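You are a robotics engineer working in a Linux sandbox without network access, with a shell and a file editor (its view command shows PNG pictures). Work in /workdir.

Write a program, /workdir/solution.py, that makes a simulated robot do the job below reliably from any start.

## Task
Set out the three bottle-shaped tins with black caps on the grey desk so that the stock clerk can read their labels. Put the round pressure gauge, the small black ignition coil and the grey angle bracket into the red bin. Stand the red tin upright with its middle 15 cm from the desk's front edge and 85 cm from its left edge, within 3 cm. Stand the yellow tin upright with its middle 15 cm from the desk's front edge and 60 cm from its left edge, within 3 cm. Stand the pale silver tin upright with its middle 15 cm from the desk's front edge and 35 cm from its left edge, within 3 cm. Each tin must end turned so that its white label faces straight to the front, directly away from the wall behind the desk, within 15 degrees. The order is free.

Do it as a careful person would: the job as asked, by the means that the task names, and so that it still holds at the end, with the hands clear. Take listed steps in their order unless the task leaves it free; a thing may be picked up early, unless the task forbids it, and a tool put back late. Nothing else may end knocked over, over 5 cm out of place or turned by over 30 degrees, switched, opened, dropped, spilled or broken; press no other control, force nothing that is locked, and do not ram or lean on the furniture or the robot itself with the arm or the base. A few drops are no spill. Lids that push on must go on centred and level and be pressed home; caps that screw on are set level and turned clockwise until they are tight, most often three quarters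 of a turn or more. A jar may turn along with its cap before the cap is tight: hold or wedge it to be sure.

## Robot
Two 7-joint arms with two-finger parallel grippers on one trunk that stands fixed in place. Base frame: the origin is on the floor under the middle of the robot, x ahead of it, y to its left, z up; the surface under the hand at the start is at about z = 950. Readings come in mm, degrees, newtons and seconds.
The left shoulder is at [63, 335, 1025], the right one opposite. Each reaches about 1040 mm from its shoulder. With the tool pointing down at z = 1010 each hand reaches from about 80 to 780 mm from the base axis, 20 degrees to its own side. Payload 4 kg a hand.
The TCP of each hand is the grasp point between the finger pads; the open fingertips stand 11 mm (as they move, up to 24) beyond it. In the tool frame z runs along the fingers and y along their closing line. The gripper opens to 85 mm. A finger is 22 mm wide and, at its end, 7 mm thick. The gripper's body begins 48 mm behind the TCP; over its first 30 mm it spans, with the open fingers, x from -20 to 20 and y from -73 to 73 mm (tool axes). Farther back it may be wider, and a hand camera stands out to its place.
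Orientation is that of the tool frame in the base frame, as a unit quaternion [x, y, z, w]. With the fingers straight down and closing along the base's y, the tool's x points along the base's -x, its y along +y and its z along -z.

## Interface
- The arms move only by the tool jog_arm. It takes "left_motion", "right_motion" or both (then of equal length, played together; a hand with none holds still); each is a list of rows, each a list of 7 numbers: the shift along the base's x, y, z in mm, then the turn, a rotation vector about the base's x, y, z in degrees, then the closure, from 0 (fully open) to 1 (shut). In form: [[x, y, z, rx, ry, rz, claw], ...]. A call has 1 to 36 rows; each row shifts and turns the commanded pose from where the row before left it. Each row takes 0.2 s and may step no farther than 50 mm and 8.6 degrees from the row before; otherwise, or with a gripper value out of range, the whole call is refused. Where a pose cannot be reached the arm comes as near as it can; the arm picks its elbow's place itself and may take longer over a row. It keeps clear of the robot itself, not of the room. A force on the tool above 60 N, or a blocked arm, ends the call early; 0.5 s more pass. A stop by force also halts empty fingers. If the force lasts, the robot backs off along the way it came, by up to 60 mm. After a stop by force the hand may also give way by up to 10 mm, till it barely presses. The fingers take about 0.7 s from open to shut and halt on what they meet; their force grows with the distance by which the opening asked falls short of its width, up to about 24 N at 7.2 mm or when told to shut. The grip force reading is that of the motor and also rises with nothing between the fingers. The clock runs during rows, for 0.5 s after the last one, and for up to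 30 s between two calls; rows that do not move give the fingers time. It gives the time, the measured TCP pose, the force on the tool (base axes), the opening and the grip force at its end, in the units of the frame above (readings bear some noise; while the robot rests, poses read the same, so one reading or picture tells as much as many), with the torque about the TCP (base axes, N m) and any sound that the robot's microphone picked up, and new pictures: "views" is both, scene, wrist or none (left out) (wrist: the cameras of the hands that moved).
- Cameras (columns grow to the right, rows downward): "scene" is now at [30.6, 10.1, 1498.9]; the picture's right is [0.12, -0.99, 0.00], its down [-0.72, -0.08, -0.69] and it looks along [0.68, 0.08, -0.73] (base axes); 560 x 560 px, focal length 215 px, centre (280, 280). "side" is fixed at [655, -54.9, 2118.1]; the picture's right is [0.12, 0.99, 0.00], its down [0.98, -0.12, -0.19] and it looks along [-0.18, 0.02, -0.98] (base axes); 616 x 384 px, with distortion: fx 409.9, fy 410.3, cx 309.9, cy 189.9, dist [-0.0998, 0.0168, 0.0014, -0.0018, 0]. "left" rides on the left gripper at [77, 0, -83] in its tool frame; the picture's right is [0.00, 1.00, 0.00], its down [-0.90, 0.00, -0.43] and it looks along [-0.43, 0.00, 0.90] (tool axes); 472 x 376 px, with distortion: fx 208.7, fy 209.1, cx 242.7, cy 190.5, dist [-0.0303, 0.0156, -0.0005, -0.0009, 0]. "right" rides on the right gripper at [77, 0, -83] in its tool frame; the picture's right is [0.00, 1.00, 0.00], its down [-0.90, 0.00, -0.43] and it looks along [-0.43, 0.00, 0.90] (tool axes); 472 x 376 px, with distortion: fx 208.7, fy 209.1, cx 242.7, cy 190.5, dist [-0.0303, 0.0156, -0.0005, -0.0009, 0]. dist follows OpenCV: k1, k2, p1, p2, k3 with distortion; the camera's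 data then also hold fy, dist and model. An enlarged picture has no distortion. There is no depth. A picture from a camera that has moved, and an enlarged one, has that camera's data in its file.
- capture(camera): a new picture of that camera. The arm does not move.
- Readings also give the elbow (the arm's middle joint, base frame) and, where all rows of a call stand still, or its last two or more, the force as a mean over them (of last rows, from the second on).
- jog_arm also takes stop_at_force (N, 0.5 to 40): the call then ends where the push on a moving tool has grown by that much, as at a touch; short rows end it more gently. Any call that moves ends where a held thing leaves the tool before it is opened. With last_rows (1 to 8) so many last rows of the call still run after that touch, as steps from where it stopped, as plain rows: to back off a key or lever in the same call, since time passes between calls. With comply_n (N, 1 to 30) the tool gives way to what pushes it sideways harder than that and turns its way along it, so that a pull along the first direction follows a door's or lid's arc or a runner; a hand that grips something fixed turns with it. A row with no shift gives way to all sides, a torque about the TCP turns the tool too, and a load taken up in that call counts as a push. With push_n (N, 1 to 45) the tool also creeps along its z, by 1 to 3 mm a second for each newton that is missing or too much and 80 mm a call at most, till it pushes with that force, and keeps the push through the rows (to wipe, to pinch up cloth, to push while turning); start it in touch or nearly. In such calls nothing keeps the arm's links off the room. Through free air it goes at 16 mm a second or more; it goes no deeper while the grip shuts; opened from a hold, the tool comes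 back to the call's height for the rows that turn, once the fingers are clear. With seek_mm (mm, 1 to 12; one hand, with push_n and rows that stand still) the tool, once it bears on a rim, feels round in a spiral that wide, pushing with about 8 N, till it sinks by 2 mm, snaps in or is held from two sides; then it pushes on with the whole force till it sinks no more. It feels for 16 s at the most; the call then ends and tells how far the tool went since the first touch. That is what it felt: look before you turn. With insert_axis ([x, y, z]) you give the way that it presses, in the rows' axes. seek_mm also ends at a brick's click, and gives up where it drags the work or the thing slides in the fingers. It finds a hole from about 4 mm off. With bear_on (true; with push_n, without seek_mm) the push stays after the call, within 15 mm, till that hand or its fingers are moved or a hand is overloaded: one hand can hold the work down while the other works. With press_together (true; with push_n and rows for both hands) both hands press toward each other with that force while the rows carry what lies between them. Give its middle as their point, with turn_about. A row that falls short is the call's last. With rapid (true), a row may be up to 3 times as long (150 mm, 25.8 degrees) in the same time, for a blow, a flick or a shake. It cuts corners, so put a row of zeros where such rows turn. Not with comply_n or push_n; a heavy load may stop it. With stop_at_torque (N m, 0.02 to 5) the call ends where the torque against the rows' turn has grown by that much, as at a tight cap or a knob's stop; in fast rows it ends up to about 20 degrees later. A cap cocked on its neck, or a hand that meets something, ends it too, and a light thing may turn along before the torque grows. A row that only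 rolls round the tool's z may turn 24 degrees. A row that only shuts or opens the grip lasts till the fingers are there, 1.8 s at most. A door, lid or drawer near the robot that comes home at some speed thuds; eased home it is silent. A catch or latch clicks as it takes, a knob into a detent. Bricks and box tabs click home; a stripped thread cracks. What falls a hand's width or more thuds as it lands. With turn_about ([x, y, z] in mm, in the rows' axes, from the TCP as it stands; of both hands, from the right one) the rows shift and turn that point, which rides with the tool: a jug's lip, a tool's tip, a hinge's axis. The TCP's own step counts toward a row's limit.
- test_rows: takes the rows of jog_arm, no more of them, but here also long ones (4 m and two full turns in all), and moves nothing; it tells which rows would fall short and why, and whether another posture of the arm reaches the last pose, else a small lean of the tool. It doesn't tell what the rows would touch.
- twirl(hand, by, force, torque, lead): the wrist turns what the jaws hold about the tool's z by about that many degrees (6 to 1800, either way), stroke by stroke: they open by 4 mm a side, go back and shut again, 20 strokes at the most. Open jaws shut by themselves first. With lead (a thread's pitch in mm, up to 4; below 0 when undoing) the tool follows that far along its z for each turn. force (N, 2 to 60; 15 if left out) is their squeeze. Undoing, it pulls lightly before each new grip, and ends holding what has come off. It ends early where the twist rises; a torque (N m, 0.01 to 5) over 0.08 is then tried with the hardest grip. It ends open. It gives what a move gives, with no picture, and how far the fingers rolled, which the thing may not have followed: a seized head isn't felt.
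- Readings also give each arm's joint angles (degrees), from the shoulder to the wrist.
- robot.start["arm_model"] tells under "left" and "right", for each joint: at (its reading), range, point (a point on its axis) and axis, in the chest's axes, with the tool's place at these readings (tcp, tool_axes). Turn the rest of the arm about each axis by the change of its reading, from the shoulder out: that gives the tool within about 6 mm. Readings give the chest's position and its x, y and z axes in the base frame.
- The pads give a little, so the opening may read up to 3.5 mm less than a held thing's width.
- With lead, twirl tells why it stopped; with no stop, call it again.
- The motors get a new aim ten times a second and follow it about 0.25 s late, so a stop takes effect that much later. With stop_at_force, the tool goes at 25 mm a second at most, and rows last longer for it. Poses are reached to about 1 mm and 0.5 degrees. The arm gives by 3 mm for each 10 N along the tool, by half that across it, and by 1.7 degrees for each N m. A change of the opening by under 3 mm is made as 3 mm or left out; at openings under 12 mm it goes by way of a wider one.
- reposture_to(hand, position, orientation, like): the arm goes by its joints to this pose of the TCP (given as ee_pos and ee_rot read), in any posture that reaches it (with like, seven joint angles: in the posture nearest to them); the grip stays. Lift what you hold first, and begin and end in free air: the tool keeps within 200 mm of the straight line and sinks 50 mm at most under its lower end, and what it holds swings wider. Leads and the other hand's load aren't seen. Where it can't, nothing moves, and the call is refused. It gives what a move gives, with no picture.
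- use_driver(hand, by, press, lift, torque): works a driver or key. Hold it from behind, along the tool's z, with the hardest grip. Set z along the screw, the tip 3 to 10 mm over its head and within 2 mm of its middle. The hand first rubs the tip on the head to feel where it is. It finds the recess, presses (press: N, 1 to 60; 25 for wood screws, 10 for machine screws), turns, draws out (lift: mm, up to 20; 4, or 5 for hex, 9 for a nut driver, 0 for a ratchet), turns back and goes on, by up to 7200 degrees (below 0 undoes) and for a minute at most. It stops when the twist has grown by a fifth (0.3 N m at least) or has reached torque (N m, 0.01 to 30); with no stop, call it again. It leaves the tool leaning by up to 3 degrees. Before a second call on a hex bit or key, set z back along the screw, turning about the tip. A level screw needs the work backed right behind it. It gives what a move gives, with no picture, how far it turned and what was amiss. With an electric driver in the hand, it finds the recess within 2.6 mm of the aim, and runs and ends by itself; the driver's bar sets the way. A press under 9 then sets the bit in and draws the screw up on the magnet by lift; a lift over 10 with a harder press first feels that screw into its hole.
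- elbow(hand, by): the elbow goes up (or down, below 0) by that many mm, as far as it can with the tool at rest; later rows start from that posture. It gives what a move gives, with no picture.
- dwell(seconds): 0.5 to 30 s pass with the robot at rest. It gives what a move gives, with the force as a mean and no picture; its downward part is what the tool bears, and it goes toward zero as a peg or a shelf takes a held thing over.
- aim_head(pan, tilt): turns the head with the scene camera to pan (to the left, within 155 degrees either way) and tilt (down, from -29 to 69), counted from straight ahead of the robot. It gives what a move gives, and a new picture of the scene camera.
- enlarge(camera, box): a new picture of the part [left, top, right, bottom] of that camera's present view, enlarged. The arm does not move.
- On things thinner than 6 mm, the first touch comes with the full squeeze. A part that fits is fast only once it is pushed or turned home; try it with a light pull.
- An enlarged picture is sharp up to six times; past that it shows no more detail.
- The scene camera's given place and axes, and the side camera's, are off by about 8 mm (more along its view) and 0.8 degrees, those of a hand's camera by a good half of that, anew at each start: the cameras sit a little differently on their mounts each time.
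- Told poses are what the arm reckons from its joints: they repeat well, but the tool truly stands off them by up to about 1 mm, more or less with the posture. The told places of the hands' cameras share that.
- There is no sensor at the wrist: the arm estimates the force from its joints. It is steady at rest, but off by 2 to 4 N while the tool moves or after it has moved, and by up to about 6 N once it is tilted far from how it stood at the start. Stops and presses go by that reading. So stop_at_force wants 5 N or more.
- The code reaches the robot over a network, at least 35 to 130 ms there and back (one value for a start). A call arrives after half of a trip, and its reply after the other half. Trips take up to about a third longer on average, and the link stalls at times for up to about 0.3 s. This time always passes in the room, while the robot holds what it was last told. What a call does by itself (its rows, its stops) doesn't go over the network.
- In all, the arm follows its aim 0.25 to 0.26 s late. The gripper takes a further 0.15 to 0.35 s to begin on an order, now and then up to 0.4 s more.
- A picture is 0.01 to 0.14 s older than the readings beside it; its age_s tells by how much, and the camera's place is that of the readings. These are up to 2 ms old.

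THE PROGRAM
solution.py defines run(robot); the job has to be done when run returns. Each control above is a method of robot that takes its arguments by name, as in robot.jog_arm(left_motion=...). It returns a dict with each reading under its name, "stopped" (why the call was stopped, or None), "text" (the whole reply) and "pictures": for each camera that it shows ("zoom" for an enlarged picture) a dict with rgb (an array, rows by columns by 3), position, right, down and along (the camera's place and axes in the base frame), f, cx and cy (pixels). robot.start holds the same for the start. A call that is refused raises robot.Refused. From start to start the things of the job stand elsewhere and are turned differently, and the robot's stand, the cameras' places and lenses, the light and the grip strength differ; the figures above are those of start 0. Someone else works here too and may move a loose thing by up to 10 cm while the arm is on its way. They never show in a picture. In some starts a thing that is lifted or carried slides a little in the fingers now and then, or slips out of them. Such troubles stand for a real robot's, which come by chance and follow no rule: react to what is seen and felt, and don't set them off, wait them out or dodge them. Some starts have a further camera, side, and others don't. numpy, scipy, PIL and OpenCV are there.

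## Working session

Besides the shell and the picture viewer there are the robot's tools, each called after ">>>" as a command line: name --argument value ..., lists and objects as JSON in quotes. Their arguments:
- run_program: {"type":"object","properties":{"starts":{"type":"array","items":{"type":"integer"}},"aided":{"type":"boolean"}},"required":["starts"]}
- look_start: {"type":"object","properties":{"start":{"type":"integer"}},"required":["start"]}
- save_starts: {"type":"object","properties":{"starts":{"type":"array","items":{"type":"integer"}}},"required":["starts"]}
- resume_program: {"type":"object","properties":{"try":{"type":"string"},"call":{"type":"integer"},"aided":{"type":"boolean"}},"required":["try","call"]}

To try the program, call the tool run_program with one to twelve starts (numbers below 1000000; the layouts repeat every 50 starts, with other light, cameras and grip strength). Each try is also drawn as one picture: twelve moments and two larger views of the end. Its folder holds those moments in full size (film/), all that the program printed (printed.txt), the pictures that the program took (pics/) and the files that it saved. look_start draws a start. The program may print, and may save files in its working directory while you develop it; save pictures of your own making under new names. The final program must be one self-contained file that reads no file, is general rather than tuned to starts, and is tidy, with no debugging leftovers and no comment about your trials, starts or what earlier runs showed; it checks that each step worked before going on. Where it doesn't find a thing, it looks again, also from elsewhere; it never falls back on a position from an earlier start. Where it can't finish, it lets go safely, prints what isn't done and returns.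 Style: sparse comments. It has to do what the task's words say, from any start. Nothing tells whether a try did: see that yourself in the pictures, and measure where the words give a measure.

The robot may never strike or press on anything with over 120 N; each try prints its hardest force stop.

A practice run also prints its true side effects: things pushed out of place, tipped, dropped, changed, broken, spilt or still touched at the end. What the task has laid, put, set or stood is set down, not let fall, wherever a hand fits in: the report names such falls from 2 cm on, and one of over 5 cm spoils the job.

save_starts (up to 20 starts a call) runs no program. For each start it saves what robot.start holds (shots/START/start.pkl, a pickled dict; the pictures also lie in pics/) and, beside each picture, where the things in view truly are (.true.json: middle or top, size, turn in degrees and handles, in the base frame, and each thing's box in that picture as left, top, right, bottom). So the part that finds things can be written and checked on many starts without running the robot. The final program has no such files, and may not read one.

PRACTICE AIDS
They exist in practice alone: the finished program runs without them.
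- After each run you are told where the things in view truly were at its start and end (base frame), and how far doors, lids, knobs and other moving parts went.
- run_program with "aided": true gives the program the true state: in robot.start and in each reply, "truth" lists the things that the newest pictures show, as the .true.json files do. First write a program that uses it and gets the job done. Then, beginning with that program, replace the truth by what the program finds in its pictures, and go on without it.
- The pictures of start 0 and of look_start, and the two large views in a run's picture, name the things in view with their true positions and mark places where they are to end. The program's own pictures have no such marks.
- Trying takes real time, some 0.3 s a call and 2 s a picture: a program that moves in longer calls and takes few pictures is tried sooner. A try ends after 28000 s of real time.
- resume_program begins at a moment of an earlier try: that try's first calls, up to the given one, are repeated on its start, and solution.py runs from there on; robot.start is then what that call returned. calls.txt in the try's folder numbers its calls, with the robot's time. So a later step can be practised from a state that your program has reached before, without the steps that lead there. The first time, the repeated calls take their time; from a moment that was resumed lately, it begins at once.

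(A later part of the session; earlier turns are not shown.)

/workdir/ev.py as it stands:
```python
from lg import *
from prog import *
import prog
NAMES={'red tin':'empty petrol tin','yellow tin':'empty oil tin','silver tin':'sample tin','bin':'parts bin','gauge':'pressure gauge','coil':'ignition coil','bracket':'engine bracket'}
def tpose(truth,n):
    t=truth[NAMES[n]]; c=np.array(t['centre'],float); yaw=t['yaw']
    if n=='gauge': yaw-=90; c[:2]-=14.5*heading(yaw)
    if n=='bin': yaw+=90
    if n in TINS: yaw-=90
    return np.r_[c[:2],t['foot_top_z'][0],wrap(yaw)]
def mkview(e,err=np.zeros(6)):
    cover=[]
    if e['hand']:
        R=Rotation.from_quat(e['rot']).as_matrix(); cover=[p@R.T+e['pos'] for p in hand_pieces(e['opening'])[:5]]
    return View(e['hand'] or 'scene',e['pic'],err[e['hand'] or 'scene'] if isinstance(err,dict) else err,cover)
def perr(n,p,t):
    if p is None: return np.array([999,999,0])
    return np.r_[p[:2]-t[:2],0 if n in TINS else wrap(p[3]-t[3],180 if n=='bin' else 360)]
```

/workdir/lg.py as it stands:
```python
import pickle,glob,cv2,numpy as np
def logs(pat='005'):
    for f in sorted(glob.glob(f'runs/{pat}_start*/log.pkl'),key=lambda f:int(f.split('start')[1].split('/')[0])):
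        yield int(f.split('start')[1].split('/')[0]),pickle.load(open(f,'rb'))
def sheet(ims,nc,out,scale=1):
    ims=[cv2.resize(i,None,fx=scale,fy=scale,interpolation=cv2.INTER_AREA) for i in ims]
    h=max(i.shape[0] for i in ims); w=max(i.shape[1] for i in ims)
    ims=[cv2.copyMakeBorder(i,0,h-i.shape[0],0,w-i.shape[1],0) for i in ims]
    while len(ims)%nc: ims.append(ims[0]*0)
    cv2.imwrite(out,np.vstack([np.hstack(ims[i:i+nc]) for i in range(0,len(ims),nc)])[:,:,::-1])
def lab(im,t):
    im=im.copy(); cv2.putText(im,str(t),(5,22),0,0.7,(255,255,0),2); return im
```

>>> run_program --starts '[42,43,44,45,46,47,48,49,1234,2717,3803,4541]' --aided false

```text
start 42: the program ran to its end; ended at 496 s after 260 calls; force stops 0; side effects: none; picture: runs/028_start42/film.png
truly, at the start (base frame, mm): pressure gauge middle [384.0, -289.0, 963.0], turned -178.0 degrees; parts bin middle [670.0, -289.0, 980.0], turned 0.0 degrees; ignition coil middle [440.0, -160.0, 966.0], turned -164.0 degrees; engine bracket middle [416.0, 61.0, 965.0], turned 34.0 degrees; empty petrol tin middle [680.0, -65.0, 1036.0], turned -104.0 degrees; grey desk top [700.0, -110.0, 950.0], turned -90.0 degrees; empty oil tin middle [673.0, 138.0, 1036.0], turned 73.0 degrees; sample tin middle [636.0, 291.0, 1036.0], turned -74.0 degrees; empty oil tin cap middle [673.0, 138.0, 1116.0], turned 73.0 degrees; sample tin cap middle [636.0, 291.0, 1116.0], turned -74.0 degrees; empty petrol tin cap middle [680.0, -65.0, 1116.0], turned -104.0 degrees; end cover middle [522.0, -442.0, 962.0], turned -114.0 degrees
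truly, at the end (base frame, mm): pressure gauge middle [661.0, -282.0, 967.0], turned -119.0 degrees; parts bin middle [670.0, -289.0, 980.0], turned 0.0 degrees; ignition coil middle [673.0, -200.0, 970.0], turned 90.0 degrees; engine bracket middle [661.0, -382.0, 969.0], turned 30.0 degrees; empty petrol tin middle [498.0, -152.0, 1036.0], turned -90.0 degrees; grey desk top [700.0, -110.0, 950.0], turned -90.0 degrees; empty oil tin middle [500.0, 97.0, 1036.0], turned -90.0 degrees; sample tin middle [500.0, 348.0, 1036.0], turned -90.0 degrees; sample tin cap middle [500.0, 348.0, 1116.0], turned -90.0 degrees; seal box middle [451.0, -603.0, 980.0], turned -71.0 degrees; end cover middle [522.0, -442.0, 962.0], turned -114.0 degrees; empty petrol tin cap middle [498.0, -152.0, 1116.0], turned -90.0 degrees; empty oil tin cap middle [500.0, 97.0, 1116.0], turned -90.0 degrees; pliers middle [657.0, -636.0, 958.0], turned -91.0 degrees
the coil slipped out of the fingers
the coil lies elsewhere now
All done.

start 43: the program ran to its end; ended at 510 s after 262 calls; force stops 0; side effects: none; picture: runs/028_start43/film.png
truly, at the start (base frame, mm): pressure gauge middle [373.0, -133.0, 963.0], turned -101.0 degrees; parts bin middle [577.0, -430.0, 980.0], turned 0.0 degrees; ignition coil middle [368.0, -467.0, 966.0], turned 5.0 degrees; engine bracket middle [392.0, 103.0, 965.0], turned 179.0 degrees; empty petrol tin middle [514.0, -124.0, 1036.0], turned -40.0 degrees; grey desk top [650.0, -160.0, 950.0], turned -90.0 degrees; empty oil tin middle [532.0, 36.0, 1036.0], turned 175.0 degrees; sample tin middle [565.0, 202.0, 1036.0], turned -174.0 degrees; empty oil tin cap middle [532.0, 36.0, 1116.0], turned 175.0 degrees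; empty petrol tin cap middle [514.0, -124.0, 1116.0], turned -40.0 degrees; sample tin cap middle [565.0, 202.0, 1116.0], turned -174.0 degrees; end cover middle [430.0, -583.0, 962.0], turned -114.0 degrees; pump body middle [765.0, 115.0, 1035.0], turned -97.0 degrees
truly, at the end (base frame, mm): pressure gauge middle [566.0, -420.0, 967.0], turned -104.0 degrees; parts bin middle [577.0, -430.0, 980.0], turned 0.0 degrees; ignition coil middle [579.0, -334.0, 970.0], turned -89.0 degrees; engine bracket middle [591.0, -514.0, 969.0], turned 150.0 degrees; empty petrol tin middle [450.0, -203.0, 1036.0], turned -86.0 degrees; grey desk top [650.0, -160.0, 950.0], turned -90.0 degrees; empty oil tin middle [451.0, 46.0, 1036.0], turned -92.0 degrees; sample tin middle [449.0, 297.0, 1036.0], turned -91.0 degrees; sample tin cap middle [449.0, 297.0, 1116.0], turned -91.0 degrees; end cover middle [430.0, -583.0, 962.0], turned -114.0 degrees; empty petrol tin cap middle [450.0, -203.0, 1116.0], turned -86.0 degrees; seal box middle [358.0, -745.0, 980.0], turned -71.0 degrees; rucksack middle [710.0, 448.0, 1169.0], turned -80.0 degrees; pliers middle [564.0, -777.0, 958.0], turned -91.0 degrees; empty oil tin cap middle [451.0, 46.0, 1116.0], turned -92.0 degrees
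the fingers missed the bracket
the bracket lies elsewhere now
the silver tin slipped out of the fingers
All done.

start 44: the program ran to its end; ended at 518 s after 272 calls; force stops 0; side effects: none; picture: runs/028_start44/film.png
truly, at the start (base frame, mm): pressure gauge middle [506.0, -275.0, 963.0], turned -100.0 degrees; parts bin middle [670.0, -388.0, 980.0], turned 0.0 degrees; ignition coil middle [505.0, -427.0, 966.0], turned -170.0 degrees; engine bracket middle [521.0, 57.0, 965.0], turned -96.0 degrees; empty petrol tin middle [641.0, -85.0, 1036.0], turned -63.0 degrees; grey desk top [700.0, -160.0, 950.0], turned -90.0 degrees; empty oil tin middle [638.0, 90.0, 1036.0], turned 90.0 degrees; sample tin middle [669.0, 209.0, 1036.0], turned -98.0 degrees; empty oil tin cap middle [638.0, 90.0, 1116.0], turned 90.0 degrees; sample tin cap middle [669.0, 209.0, 1116.0], turned -98.0 degrees; empty petrol tin cap middle [641.0, -85.0, 1116.0], turned -63.0 degrees
truly, at the end (base frame, mm): pressure gauge middle [674.0, -381.0, 967.0], turned 121.0 degrees; parts bin middle [670.0, -388.0, 980.0], turned 0.0 degrees; ignition coil middle [669.0, -288.0, 970.0], turned -90.0 degrees; engine bracket middle [693.0, -473.0, 969.0], turned -180.0 degrees; empty petrol tin middle [498.0, -202.0, 1036.0], turned -87.0 degrees; grey desk top [700.0, -160.0, 950.0], turned -90.0 degrees; empty oil tin middle [497.0, 47.0, 1036.0], turned -90.0 degrees; sample tin middle [499.0, 296.0, 1036.0], turned -90.0 degrees; sample tin cap middle [499.0, 296.0, 1116.0], turned -90.0 degrees; end cover middle [522.0, -541.0, 962.0], turned -114.0 degrees; empty petrol tin cap middle [498.0, -202.0, 1116.0], turned -87.0 degrees; seal box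 middle [451.0, -703.0, 980.0], turned -71.0 degrees
the silver tin slipped out of the fingers
the silver tin slipped out of the fingers
the silver tin slipped out of the fingers
All done.

start 45: the program ran to its end; ended at 476 s after 250 calls; force stops 0; side effects: none; picture: runs/028_start45/film.png
truly, at the start (base frame, mm): pressure gauge middle [376.0, -241.0, 963.0], turned 179.0 degrees; parts bin middle [708.0, -298.0, 980.0], turned -2.0 degrees; ignition coil middle [328.0, -374.0, 966.0], turned -76.0 degrees; engine bracket middle [344.0, 67.0, 965.0], turned -1.0 degrees; empty petrol tin middle [676.0, -49.0, 1036.0], turned -59.0 degrees; grey desk top [600.0, -60.0, 950.0], turned -90.0 degrees; empty oil tin middle [645.0, 105.0, 1036.0], turned -170.0 degrees; sample tin middle [641.0, 248.0, 1036.0], turned 134.0 degrees; empty oil tin cap middle [645.0, 105.0, 1116.0], turned -170.0 degrees; sample tin cap middle [641.0, 248.0, 1116.0], turned 134.0 degrees; empty petrol tin cap middle [676.0, -49.0, 1116.0], turned -59.0 degrees; end cover middle [509.0, -483.0, 962.0], turned -114.0 degrees
truly, at the end (base frame, mm): pressure gauge middle [697.0, -287.0, 967.0], turned -116.0 degrees; parts bin middle [708.0, -298.0, 980.0], turned -2.0 degrees; ignition coil middle [712.0, -207.0, 970.0], turned -92.0 degrees; engine bracket middle [694.0, -387.0, 969.0], turned -1.0 degrees; empty petrol tin middle [401.0, -108.0, 1036.0], turned -86.0 degrees; grey desk top [600.0, -60.0, 950.0], turned -90.0 degrees; empty oil tin middle [402.0, 143.0, 1036.0], turned -94.0 degrees; sample tin middle [402.0, 393.0, 1036.0], turned -91.0 degrees; sample tin cap middle [402.0, 393.0, 1116.0], turned -91.0 degrees; end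 cover middle [509.0, -483.0, 962.0], turned -114.0 degrees; seal box middle [437.0, -645.0, 980.0], turned -71.0 degrees; empty oil tin cap middle [402.0, 143.0, 1116.0], turned -94.0 degrees; empty petrol tin cap middle [401.0, -108.0, 1116.0], turned -86.0 degrees; pliers middle [644.0, -677.0, 958.0], turned -91.0 degrees
All done.

start 46: the program ran to its end; ended at 556 s after 287 calls; force stops 0; side effects: none; picture: runs/028_start46/film.png
truly, at the start (base frame, mm): pressure gauge middle [399.0, -75.0, 963.0], turned -141.0 degrees; parts bin middle [670.0, -290.0, 980.0], turned 0.0 degrees; ignition coil middle [422.0, -271.0, 966.0], turned 48.0 degrees; engine bracket middle [403.0, 46.0, 965.0], turned -73.0 degrees; empty petrol tin middle [661.0, -60.0, 1036.0], turned 112.0 degrees; grey desk top [700.0, -110.0, 950.0], turned -90.0 degrees; empty oil tin middle [620.0, 197.0, 1036.0], turned -158.0 degrees; sample tin middle [630.0, 350.0, 1036.0], turned -150.0 degrees; empty petrol tin cap middle [661.0, -60.0, 1116.0], turned 112.0 degrees; empty oil tin cap middle [620.0, 197.0, 1116.0], turned -158.0 degrees; end cover middle [522.0, -443.0, 962.0], turned -114.0 degrees; sample tin cap middle [630.0, 350.0, 1116.0], turned -150.0 degrees
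truly, at the end (base frame, mm): pressure gauge middle [680.0, -284.0, 967.0], turned 120.0 degrees; parts bin middle [670.0, -290.0, 980.0], turned 0.0 degrees; ignition coil middle [671.0, -202.0, 970.0], turned -90.0 degrees; engine bracket middle [683.0, -368.0, 969.0], turned -150.0 degrees; empty petrol tin middle [500.0, -154.0, 1036.0], turned -88.0 degrees; grey desk top [700.0, -110.0, 950.0], turned -90.0 degrees; empty oil tin middle [501.0, 98.0, 1036.0], turned -94.0 degrees; sample tin middle [503.0, 346.0, 1036.0], turned -94.0 degrees; sample tin cap middle [503.0, 346.0, 1116.0], turned -94.0 degrees; seal box middle [451.0, -605.0, 980.0], turned -71.0 degrees; end cover middle [522.0, -443.0, 962.0], turned -114.0 degrees; empty petrol tin cap middle [500.0, -154.0, 1116.0], turned -88.0 degrees; empty oil tin cap middle [501.0, 98.0, 1116.0], turned -94.0 degrees; pliers middle [657.0, -637.0, 958.0], turned -91.0 degrees
the coil slipped out of the fingers
All done.

start 47: the program ran to its end; ended at 491 s after 244 calls; force stops 0; side effects: none; picture: runs/028_start47/film.png
truly, at the start (base frame, mm): pressure gauge middle [339.0, -11.0, 963.0], turned -73.0 degrees; parts bin middle [620.0, -340.0, 980.0], turned 0.0 degrees; ignition coil middle [456.0, -314.0, 966.0], turned 74.0 degrees; engine bracket middle [451.0, 104.0, 965.0], turned 109.0 degrees; empty petrol tin middle [589.0, -102.0, 1036.0], turned 146.0 degrees; grey desk top [650.0, -110.0, 950.0], turned -90.0 degrees; empty oil tin middle [566.0, 101.0, 1036.0], turned -83.0 degrees; sample tin middle [588.0, 270.0, 1036.0], turned -109.0 degrees; empty oil tin cap middle [566.0, 101.0, 1116.0], turned -83.0 degrees; empty petrol tin cap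 middle [589.0, -102.0, 1116.0], turned 146.0 degrees; sample tin cap middle [588.0, 270.0, 1116.0], turned -109.0 degrees; end cover middle [472.0, -493.0, 962.0], turned -114.0 degrees; seal box middle [401.0, -654.0, 980.0], turned -71.0 degrees
truly, at the end (base frame, mm): pressure gauge middle [610.0, -339.0, 967.0], turned -119.0 degrees; parts bin middle [620.0, -340.0, 980.0], turned 0.0 degrees; ignition coil middle [623.0, -248.0, 970.0], turned -91.0 degrees; engine bracket middle [598.0, -428.0, 969.0], turned 0.0 degrees; empty petrol tin middle [449.0, -156.0, 1036.0], turned -89.0 degrees; grey desk top [650.0, -110.0, 950.0], turned -90.0 degrees; empty oil tin middle [449.0, 97.0, 1036.0], turned -91.0 degrees; sample tin middle [451.0, 345.0, 1036.0], turned -90.0 degrees; sample tin cap middle [451.0, 345.0, 1116.0], turned -90.0 degrees; end cover middle [472.0, -493.0, 962.0], turned -114.0 degrees; seal box middle [401.0, -654.0, 980.0], turned -71.0 degrees; empty petrol tin cap middle [449.0, -156.0, 1116.0], turned -89.0 degrees; empty oil tin cap middle [449.0, 97.0, 1116.0], turned -91.0 degrees; pliers middle [607.0, -687.0, 958.0], turned -91.0 degrees; rucksack middle [753.0, 538.0, 1169.0], turned -80.0 degrees
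All done.

start 48: the program ran to its end; ended at 471 s after 239 calls; force stops 0; side effects: none; picture: runs/028_start48/film.png
truly, at the start (base frame, mm): pressure gauge middle [368.0, -216.0, 963.0], turned -108.0 degrees; parts bin middle [620.0, -340.0, 980.0], turned 0.0 degrees; ignition coil middle [377.0, -369.0, 966.0], turned -153.0 degrees; engine bracket middle [346.0, 116.0, 965.0], turned -134.0 degrees; empty petrol tin middle [589.0, -35.0, 1036.0], turned 147.0 degrees; grey desk top [650.0, -160.0, 950.0], turned -90.0 degrees; empty oil tin middle [550.0, 107.0, 1036.0], turned -78.0 degrees; sample tin middle [548.0, 278.0, 1036.0], turned 24.0 degrees; empty oil tin cap middle [550.0, 107.0, 1116.0], turned -78.0 degrees; empty petrol tin cap middle [589.0, -35.0, 1116.0], turned 147.0 degrees; sample tin cap middle [548.0, 278.0, 1116.0], turned 24.0 degrees; end cover middle [472.0, -493.0, 962.0], turned -113.0 degrees
truly, at the end (base frame, mm): pressure gauge middle [638.0, -332.0, 967.0], turned 121.0 degrees; parts bin middle [620.0, -340.0, 980.0], turned 0.0 degrees; ignition coil middle [624.0, -252.0, 970.0], turned -90.0 degrees; engine bracket middle [646.0, -428.0, 969.0], turned -180.0 degrees; empty petrol tin middle [449.0, -205.0, 1036.0], turned -90.0 degrees; grey desk top [650.0, -160.0, 950.0], turned -90.0 degrees; empty oil tin middle [451.0, 50.0, 1036.0], turned -91.0 degrees; sample tin middle [454.0, 298.0, 1036.0], turned -94.0 degrees; sample tin cap middle [454.0, 298.0, 1116.0], turned -94.0 degrees; end cover middle [472.0, -493.0, 962.0], turned -113.0 degrees; seal box middle [401.0, -655.0, 980.0], turned -71.0 degrees; empty petrol tin cap middle [449.0, -205.0, 1116.0], turned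 -90.0 degrees; pliers middle [607.0, -687.0, 958.0], turned -91.0 degrees; empty oil tin cap middle [451.0, 50.0, 1116.0], turned -91.0 degrees; rucksack middle [753.0, 538.0, 1169.0], turned -80.0 degrees
All done.

start 49: the program ran to its end; ended at 521 s after 268 calls; force stops 0; side effects: none; picture: runs/028_start49/film.png
truly, at the start (base frame, mm): pressure gauge middle [423.0, -194.0, 963.0], turned -55.0 degrees; parts bin middle [683.0, -330.0, 980.0], turned 0.0 degrees; ignition coil middle [426.0, -522.0, 966.0], turned 83.0 degrees; engine bracket middle [428.0, 136.0, 965.0], turned -91.0 degrees; empty petrol tin middle [657.0, -14.0, 1036.0], turned 12.0 degrees; grey desk top [650.0, -60.0, 950.0], turned -90.0 degrees; empty oil tin middle [693.0, 143.0, 1036.0], turned 94.0 degrees; sample tin middle [662.0, 289.0, 1036.0], turned 125.0 degrees; empty petrol tin cap middle [657.0, -14.0, 1116.0], turned 12.0 degrees; empty oil tin cap middle [693.0, 143.0, 1116.0], turned 94.0 degrees; sample tin cap middle [662.0, 289.0, 1116.0], turned 125.0 degrees; end cover middle [535.0, -483.0, 962.0], turned -114.0 degrees
truly, at the end (base frame, mm): pressure gauge middle [694.0, -329.0, 967.0], turned 59.0 degrees; parts bin middle [683.0, -330.0, 980.0], turned 0.0 degrees; ignition coil middle [685.0, -239.0, 970.0], turned 89.0 degrees; engine bracket middle [695.0, -419.0, 969.0], turned 150.0 degrees; empty petrol tin middle [450.0, -107.0, 1036.0], turned -88.0 degrees; grey desk top [650.0, -60.0, 950.0], turned -90.0 degrees; empty oil tin middle [452.0, 144.0, 1036.0], turned -91.0 degrees; sample tin middle [450.0, 395.0, 1036.0], turned -86.0 degrees; sample tin cap middle [450.0, 395.0, 1116.0], turned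 -86.0 degrees; seal box middle [464.0, -645.0, 980.0], turned -71.0 degrees; end cover middle [535.0, -483.0, 962.0], turned -114.0 degrees; empty oil tin cap middle [452.0, 144.0, 1116.0], turned -91.0 degrees; empty petrol tin cap middle [450.0, -107.0, 1116.0], turned -88.0 degrees
All done.

start 1234: the program ran to its end; ended at 466 s after 242 calls; force stops 0; side effects: none; picture: runs/028_start1234/film.png
truly, at the start (base frame, mm): pressure gauge middle [388.0, -308.0, 963.0], turned -92.0 degrees; parts bin middle [670.0, -281.0, 980.0], turned 0.0 degrees; ignition coil middle [529.0, -295.0, 966.0], turned 118.0 degrees; engine bracket middle [387.0, 2.0, 965.0], turned 24.0 degrees; empty petrol tin middle [613.0, 39.0, 1036.0], turned -39.0 degrees; grey desk top [700.0, -60.0, 950.0], turned -90.0 degrees; empty oil tin middle [650.0, 179.0, 1036.0], turned -10.0 degrees; sample tin middle [659.0, 326.0, 1036.0], turned 100.0 degrees; empty oil tin cap middle [650.0, 179.0, 1116.0], turned -10.0 degrees; empty petrol tin cap middle [613.0, 39.0, 1116.0], turned -39.0 degrees; sample tin cap middle [659.0, 326.0, 1116.0], turned 100.0 degrees; end cover middle [522.0, -434.0, 962.0], turned -114.0 degrees; seal box middle [451.0, -596.0, 980.0], turned -71.0 degrees
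truly, at the end (base frame, mm): pressure gauge middle [681.0, -277.0, 967.0], turned 127.0 degrees; parts bin middle [670.0, -281.0, 980.0], turned 0.0 degrees; ignition coil middle [672.0, -192.0, 970.0], turned -180.0 degrees; engine bracket middle [662.0, -371.0, 969.0], turned 31.0 degrees; empty petrol tin middle [501.0, -104.0, 1036.0], turned -86.0 degrees; grey desk top [700.0, -60.0, 950.0], turned -90.0 degrees; empty oil tin middle [500.0, 148.0, 1036.0], turned -93.0 degrees; sample tin middle [503.0, 397.0, 1036.0], turned -89.0 degrees; sample tin cap middle [503.0, 397.0, 1116.0], turned -89.0 degrees; seal box middle [451.0, -596.0, 980.0], turned -71.0 degrees; end cover middle [522.0, -434.0, 962.0], turned -114.0 degrees; empty oil tin cap middle [500.0, 148.0, 1116.0], turned -93.0 degrees; empty petrol tin cap middle [501.0, -104.0, 1116.0], turned -86.0 degrees; pliers middle [657.0, -628.0, 958.0], turned -91.0 degrees
All done.

start 2717: the program ran to its end; ended at 480 s after 246 calls; force stops 0; side effects: none; picture: runs/028_start2717/film.png
truly, at the start (base frame, mm): pressure gauge middle [434.0, -193.0, 963.0], turned -1.0 degrees; parts bin middle [604.0, -294.0, 980.0], turned 2.0 degrees; ignition coil middle [316.0, -215.0, 966.0], turned -165.0 degrees; engine bracket middle [287.0, 156.0, 965.0], turned 0.0 degrees; empty petrol tin middle [498.0, -22.0, 1036.0], turned -119.0 degrees; grey desk top [600.0, -110.0, 950.0], turned -90.0 degrees; empty oil tin middle [534.0, 154.0, 1036.0], turned -145.0 degrees; sample tin middle [510.0, 310.0, 1036.0], turned 61.0 degrees; empty oil tin cap middle [534.0, 154.0, 1116.0], turned -145.0 degrees; empty petrol tin cap middle [498.0, -22.0, 1116.0], turned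 -119.0 degrees; sample tin cap middle [510.0, 310.0, 1116.0], turned 61.0 degrees; end cover middle [422.0, -467.0, 962.0], turned -114.0 degrees
truly, at the end (base frame, mm): pressure gauge middle [621.0, -297.0, 967.0], turned 62.0 degrees; parts bin middle [604.0, -294.0, 980.0], turned 2.0 degrees; ignition coil middle [605.0, -205.0, 970.0], turned 92.0 degrees; engine bracket middle [597.0, -386.0, 969.0], turned 32.0 degrees; empty petrol tin middle [401.0, -156.0, 1036.0], turned -86.0 degrees; grey desk top [600.0, -110.0, 950.0], turned -90.0 degrees; empty oil tin middle [401.0, 93.0, 1036.0], turned -90.0 degrees; sample tin middle [401.0, 344.0, 1036.0], turned -92.0 degrees; sample tin cap middle [401.0, 344.0, 1116.0], turned -92.0 degrees; end cover middle [422.0, -467.0, 962.0], turned -114.0 degrees; seal box middle [351.0, -628.0, 980.0], turned -71.0 degrees; empty petrol tin cap middle [401.0, -156.0, 1116.0], turned -86.0 degrees; pliers middle [557.0, -661.0, 958.0], turned -91.0 degrees; empty oil tin cap middle [401.0, 93.0, 1116.0], turned -90.0 degrees; rucksack middle [703.0, 564.0, 1169.0], turned -80.0 degrees
the red tin slipped out of the fingers
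the silver tin slipped out of the fingers
All done.

start 3803: the program ran to its end; ended at 491 s after 257 calls; force stops 0; side effects: none; picture: runs/028_start3803/film.png
truly, at the start (base frame, mm): pressure gauge middle [358.0, -439.0, 963.0], turned 13.0 degrees; parts bin middle [662.0, -380.0, 980.0], turned 0.0 degrees; ignition coil middle [388.0, -278.0, 966.0], turned -86.0 degrees; engine bracket middle [436.0, 21.0, 965.0], turned 79.0 degrees; empty petrol tin middle [639.0, -77.0, 1036.0], turned 109.0 degrees; grey desk top [650.0, -110.0, 950.0], turned -90.0 degrees; empty oil tin middle [594.0, 78.0, 1036.0], turned -96.0 degrees; sample tin middle [596.0, 214.0, 1036.0], turned 81.0 degrees; empty oil tin cap middle [594.0, 78.0, 1116.0], turned -96.0 degrees; sample tin cap middle [596.0, 214.0, 1116.0], turned 81.0 degrees; empty petrol tin cap middle [639.0, -77.0, 1116.0], turned 109.0 degrees; end cover middle [514.0, -533.0, 962.0], turned -114.0 degrees
truly, at the end (base frame, mm): pressure gauge middle [677.0, -381.0, 967.0], turned 60.0 degrees; parts bin middle [662.0, -380.0, 980.0], turned 0.0 degrees; ignition coil middle [663.0, -288.0, 970.0], turned -90.0 degrees; engine bracket middle [653.0, -466.0, 969.0], turned 30.0 degrees; empty petrol tin middle [451.0, -152.0, 1036.0], turned -86.0 degrees; grey desk top [650.0, -110.0, 950.0], turned -90.0 degrees; empty oil tin middle [451.0, 98.0, 1036.0], turned -91.0 degrees; sample tin middle [451.0, 347.0, 1036.0], turned -90.0 degrees; sample tin cap middle [451.0, 347.0, 1116.0], turned -90.0 degrees; end cover middle [514.0, -533.0, 962.0], turned -114.0 degrees; seal box middle [443.0, -695.0, 980.0], turned -71.0 degrees; empty petrol tin cap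 middle [451.0, -152.0, 1116.0], turned -86.0 degrees; empty oil tin cap middle [451.0, 98.0, 1116.0], turned -91.0 degrees
All done.

start 4541: the program ran to its end; ended at 498 s after 246 calls; force stops 0; side effects: none; picture: runs/028_start4541/film.png
truly, at the start (base frame, mm): pressure gauge middle [346.0, -271.0, 963.0], turned -171.0 degrees; parts bin middle [517.0, -380.0, 980.0], turned 0.0 degrees; ignition coil middle [361.0, -408.0, 966.0], turned -89.0 degrees; engine bracket middle [344.0, -73.0, 965.0], turned 112.0 degrees; empty petrol tin middle [481.0, -96.0, 1036.0], turned 69.0 degrees; grey desk top [600.0, -110.0, 950.0], turned -90.0 degrees; empty oil tin middle [504.0, 116.0, 1036.0], turned 44.0 degrees; sample tin middle [525.0, 261.0, 1036.0], turned 99.0 degrees; empty oil tin cap middle [504.0, 116.0, 1116.0], turned 44.0 degrees; empty petrol tin cap middle [481.0, -96.0, 1116.0], turned 69.0 degrees; sample tin cap middle [525.0, 261.0, 1116.0], turned 99.0 degrees; end cover middle [369.0, -533.0, 962.0], turned -114.0 degrees; silencer middle [732.0, -230.0, 977.0], turned -83.0 degrees; pump body middle [705.0, 165.0, 1035.0], turned -97.0 degrees; seal box middle [710.0, -59.0, 980.0], turned -104.0 degrees; seal box middle [718.0, -432.0, 980.0], turned -93.0 degrees
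truly, at the end (base frame, mm): pressure gauge middle [532.0, -380.0, 967.0], turned 101.0 degrees; parts bin middle [517.0, -380.0, 980.0], turned 0.0 degrees; ignition coil middle [518.0, -288.0, 970.0], turned -89.0 degrees; engine bracket middle [533.0, -467.0, 969.0], turned 152.0 degrees; empty petrol tin middle [400.0, -152.0, 1036.0], turned -88.0 degrees; grey desk top [600.0, -110.0, 950.0], turned -90.0 degrees; empty oil tin middle [402.0, 98.0, 1036.0], turned -89.0 degrees; sample tin middle [402.0, 347.0, 1036.0], turned -89.0 degrees; sample tin cap middle [402.0, 347.0, 1116.0], turned -89.0 degrees; end cover middle [369.0, -533.0, 962.0], turned -114.0 degrees; seal box middle [298.0, -695.0, 980.0], turned -71.0 degrees; empty petrol tin cap middle [400.0, -152.0, 1116.0], turned -88.0 degrees; rucksack middle [650.0, 498.0, 1169.0], turned -80.0 degrees; pliers middle [504.0, -727.0, 958.0], turned -91.0 degrees; empty oil tin cap middle [402.0, 98.0, 1116.0], turned -89.0 degrees; seal box middle [718.0, -432.0, 980.0], turned -93.0 degrees
the coil lies elsewhere now
the red tin slipped out of the fingers
All done.
```

View /workdir/runs/028_start44/film.png

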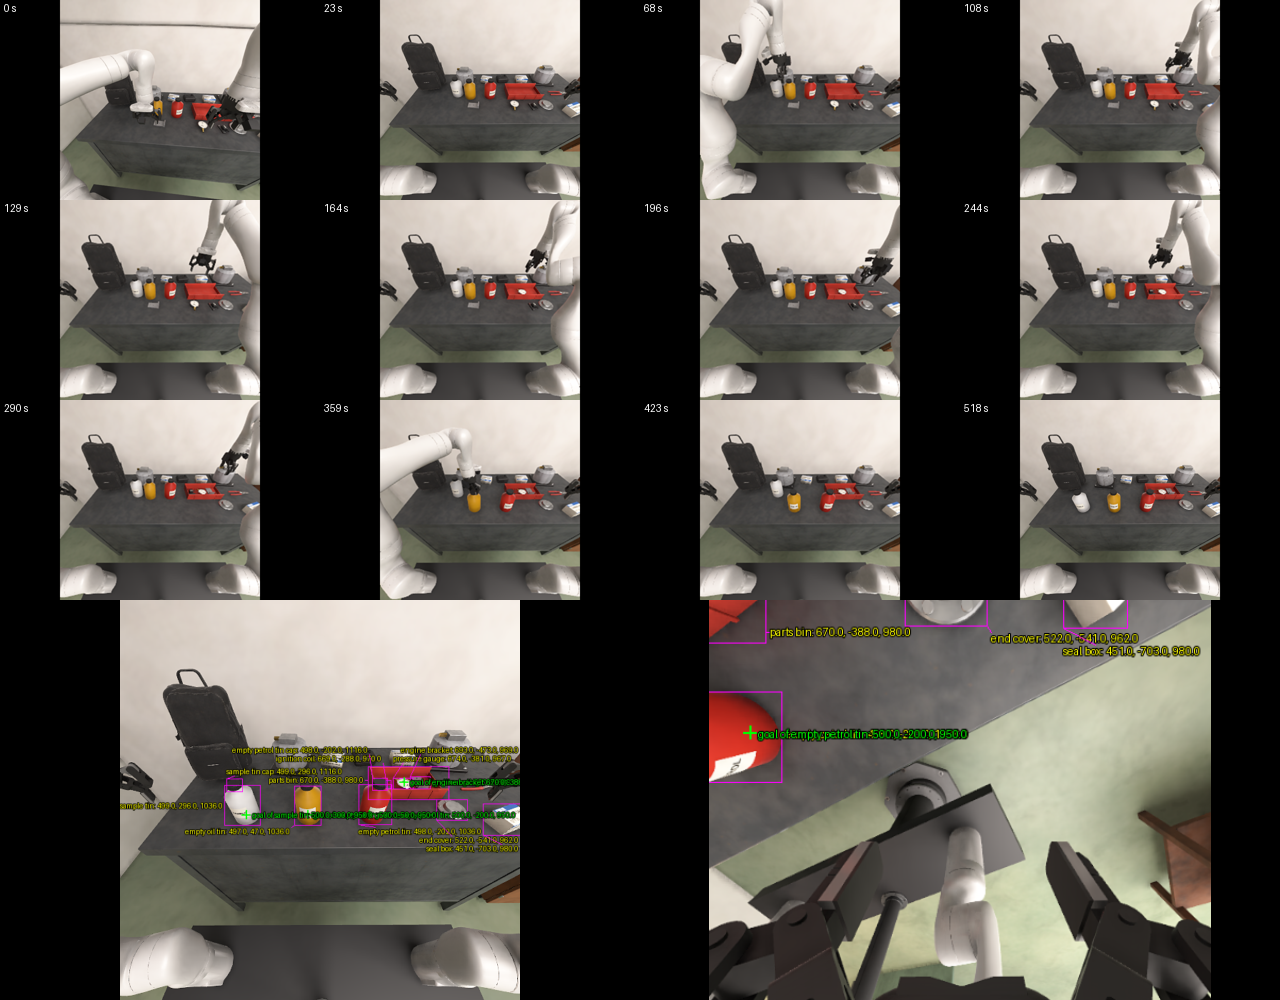

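```bash
cd /workdir && cmp solution.py runs/028_start44/solution.py && echo same && grep -n "#" solution.py | grep -v -- "-----" ; grep -c -i "truth\|pickle" solution.py; python - <<'E'
from ev import *
import glob
from PIL import Image
ims=[]
for s in (42,43,44,45,46,47,48,49,1234,2717,3803,4541):
    im=Image.open(f'runs/028_start{s}/film.png').convert('RGB')
    fs=sorted(glob.glob(f'runs/028_start{s}/film/*'))
    if s==42: print(fs)
    f=[x for x in fs if 'png' in x or 'jpg' in x][11]
    a=Image.open(f).convert('RGB'); w,h=a.size
    ims.append(lab(np.array(a.crop((int(w*.08),int(h*.28),int(w*.92),int(h*.72))).resize((470,246))),s))
sheet(ims,3,'v/ends.png')
E
```

```text
same
652:    # looking
695:        # Keep out of the space that no picture has shown to be free: behind the things and left of the tins.
801:    # moving
850:            # From close by, a part's two ends are easily mistaken for each other.
873:        # A tin is held gently: fingers that snap shut could flick it over if it slips.
928:    # parts
1078:    # tins
1138:    # all of it
0
['runs/028_start42/film/00_0s.png', 'runs/028_start42/film/01_22s.png', 'runs/028_start42/film/02_69s.png', 'runs/028_start42/film/03_108s.png', 'runs/028_start42/film/04_131s.png', 'runs/028_start42/film/05_168s.png', 'runs/028_start42/film/06_199s.png', 'runs/028_start42/film/07_250s.png', 'runs/028_start42/film/08_295s.png', 'runs/028_start42/film/09_349s.png', 'runs/028_start42/film/10_434s.png', 'runs/028_start42/film/11_496s.png']
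```

View /workdir/v/ends.png

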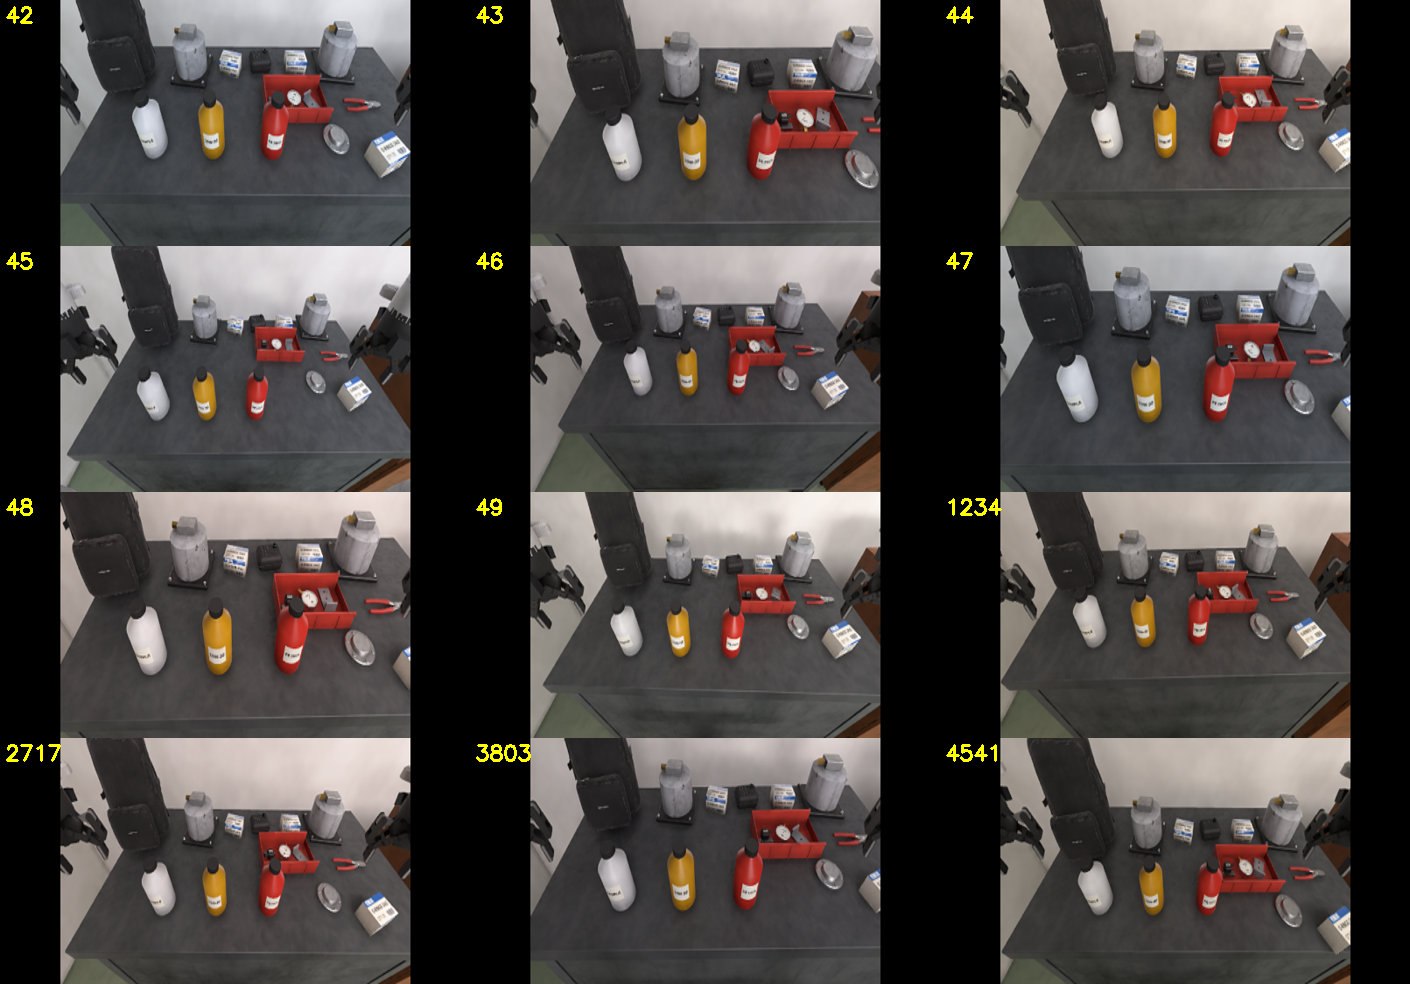

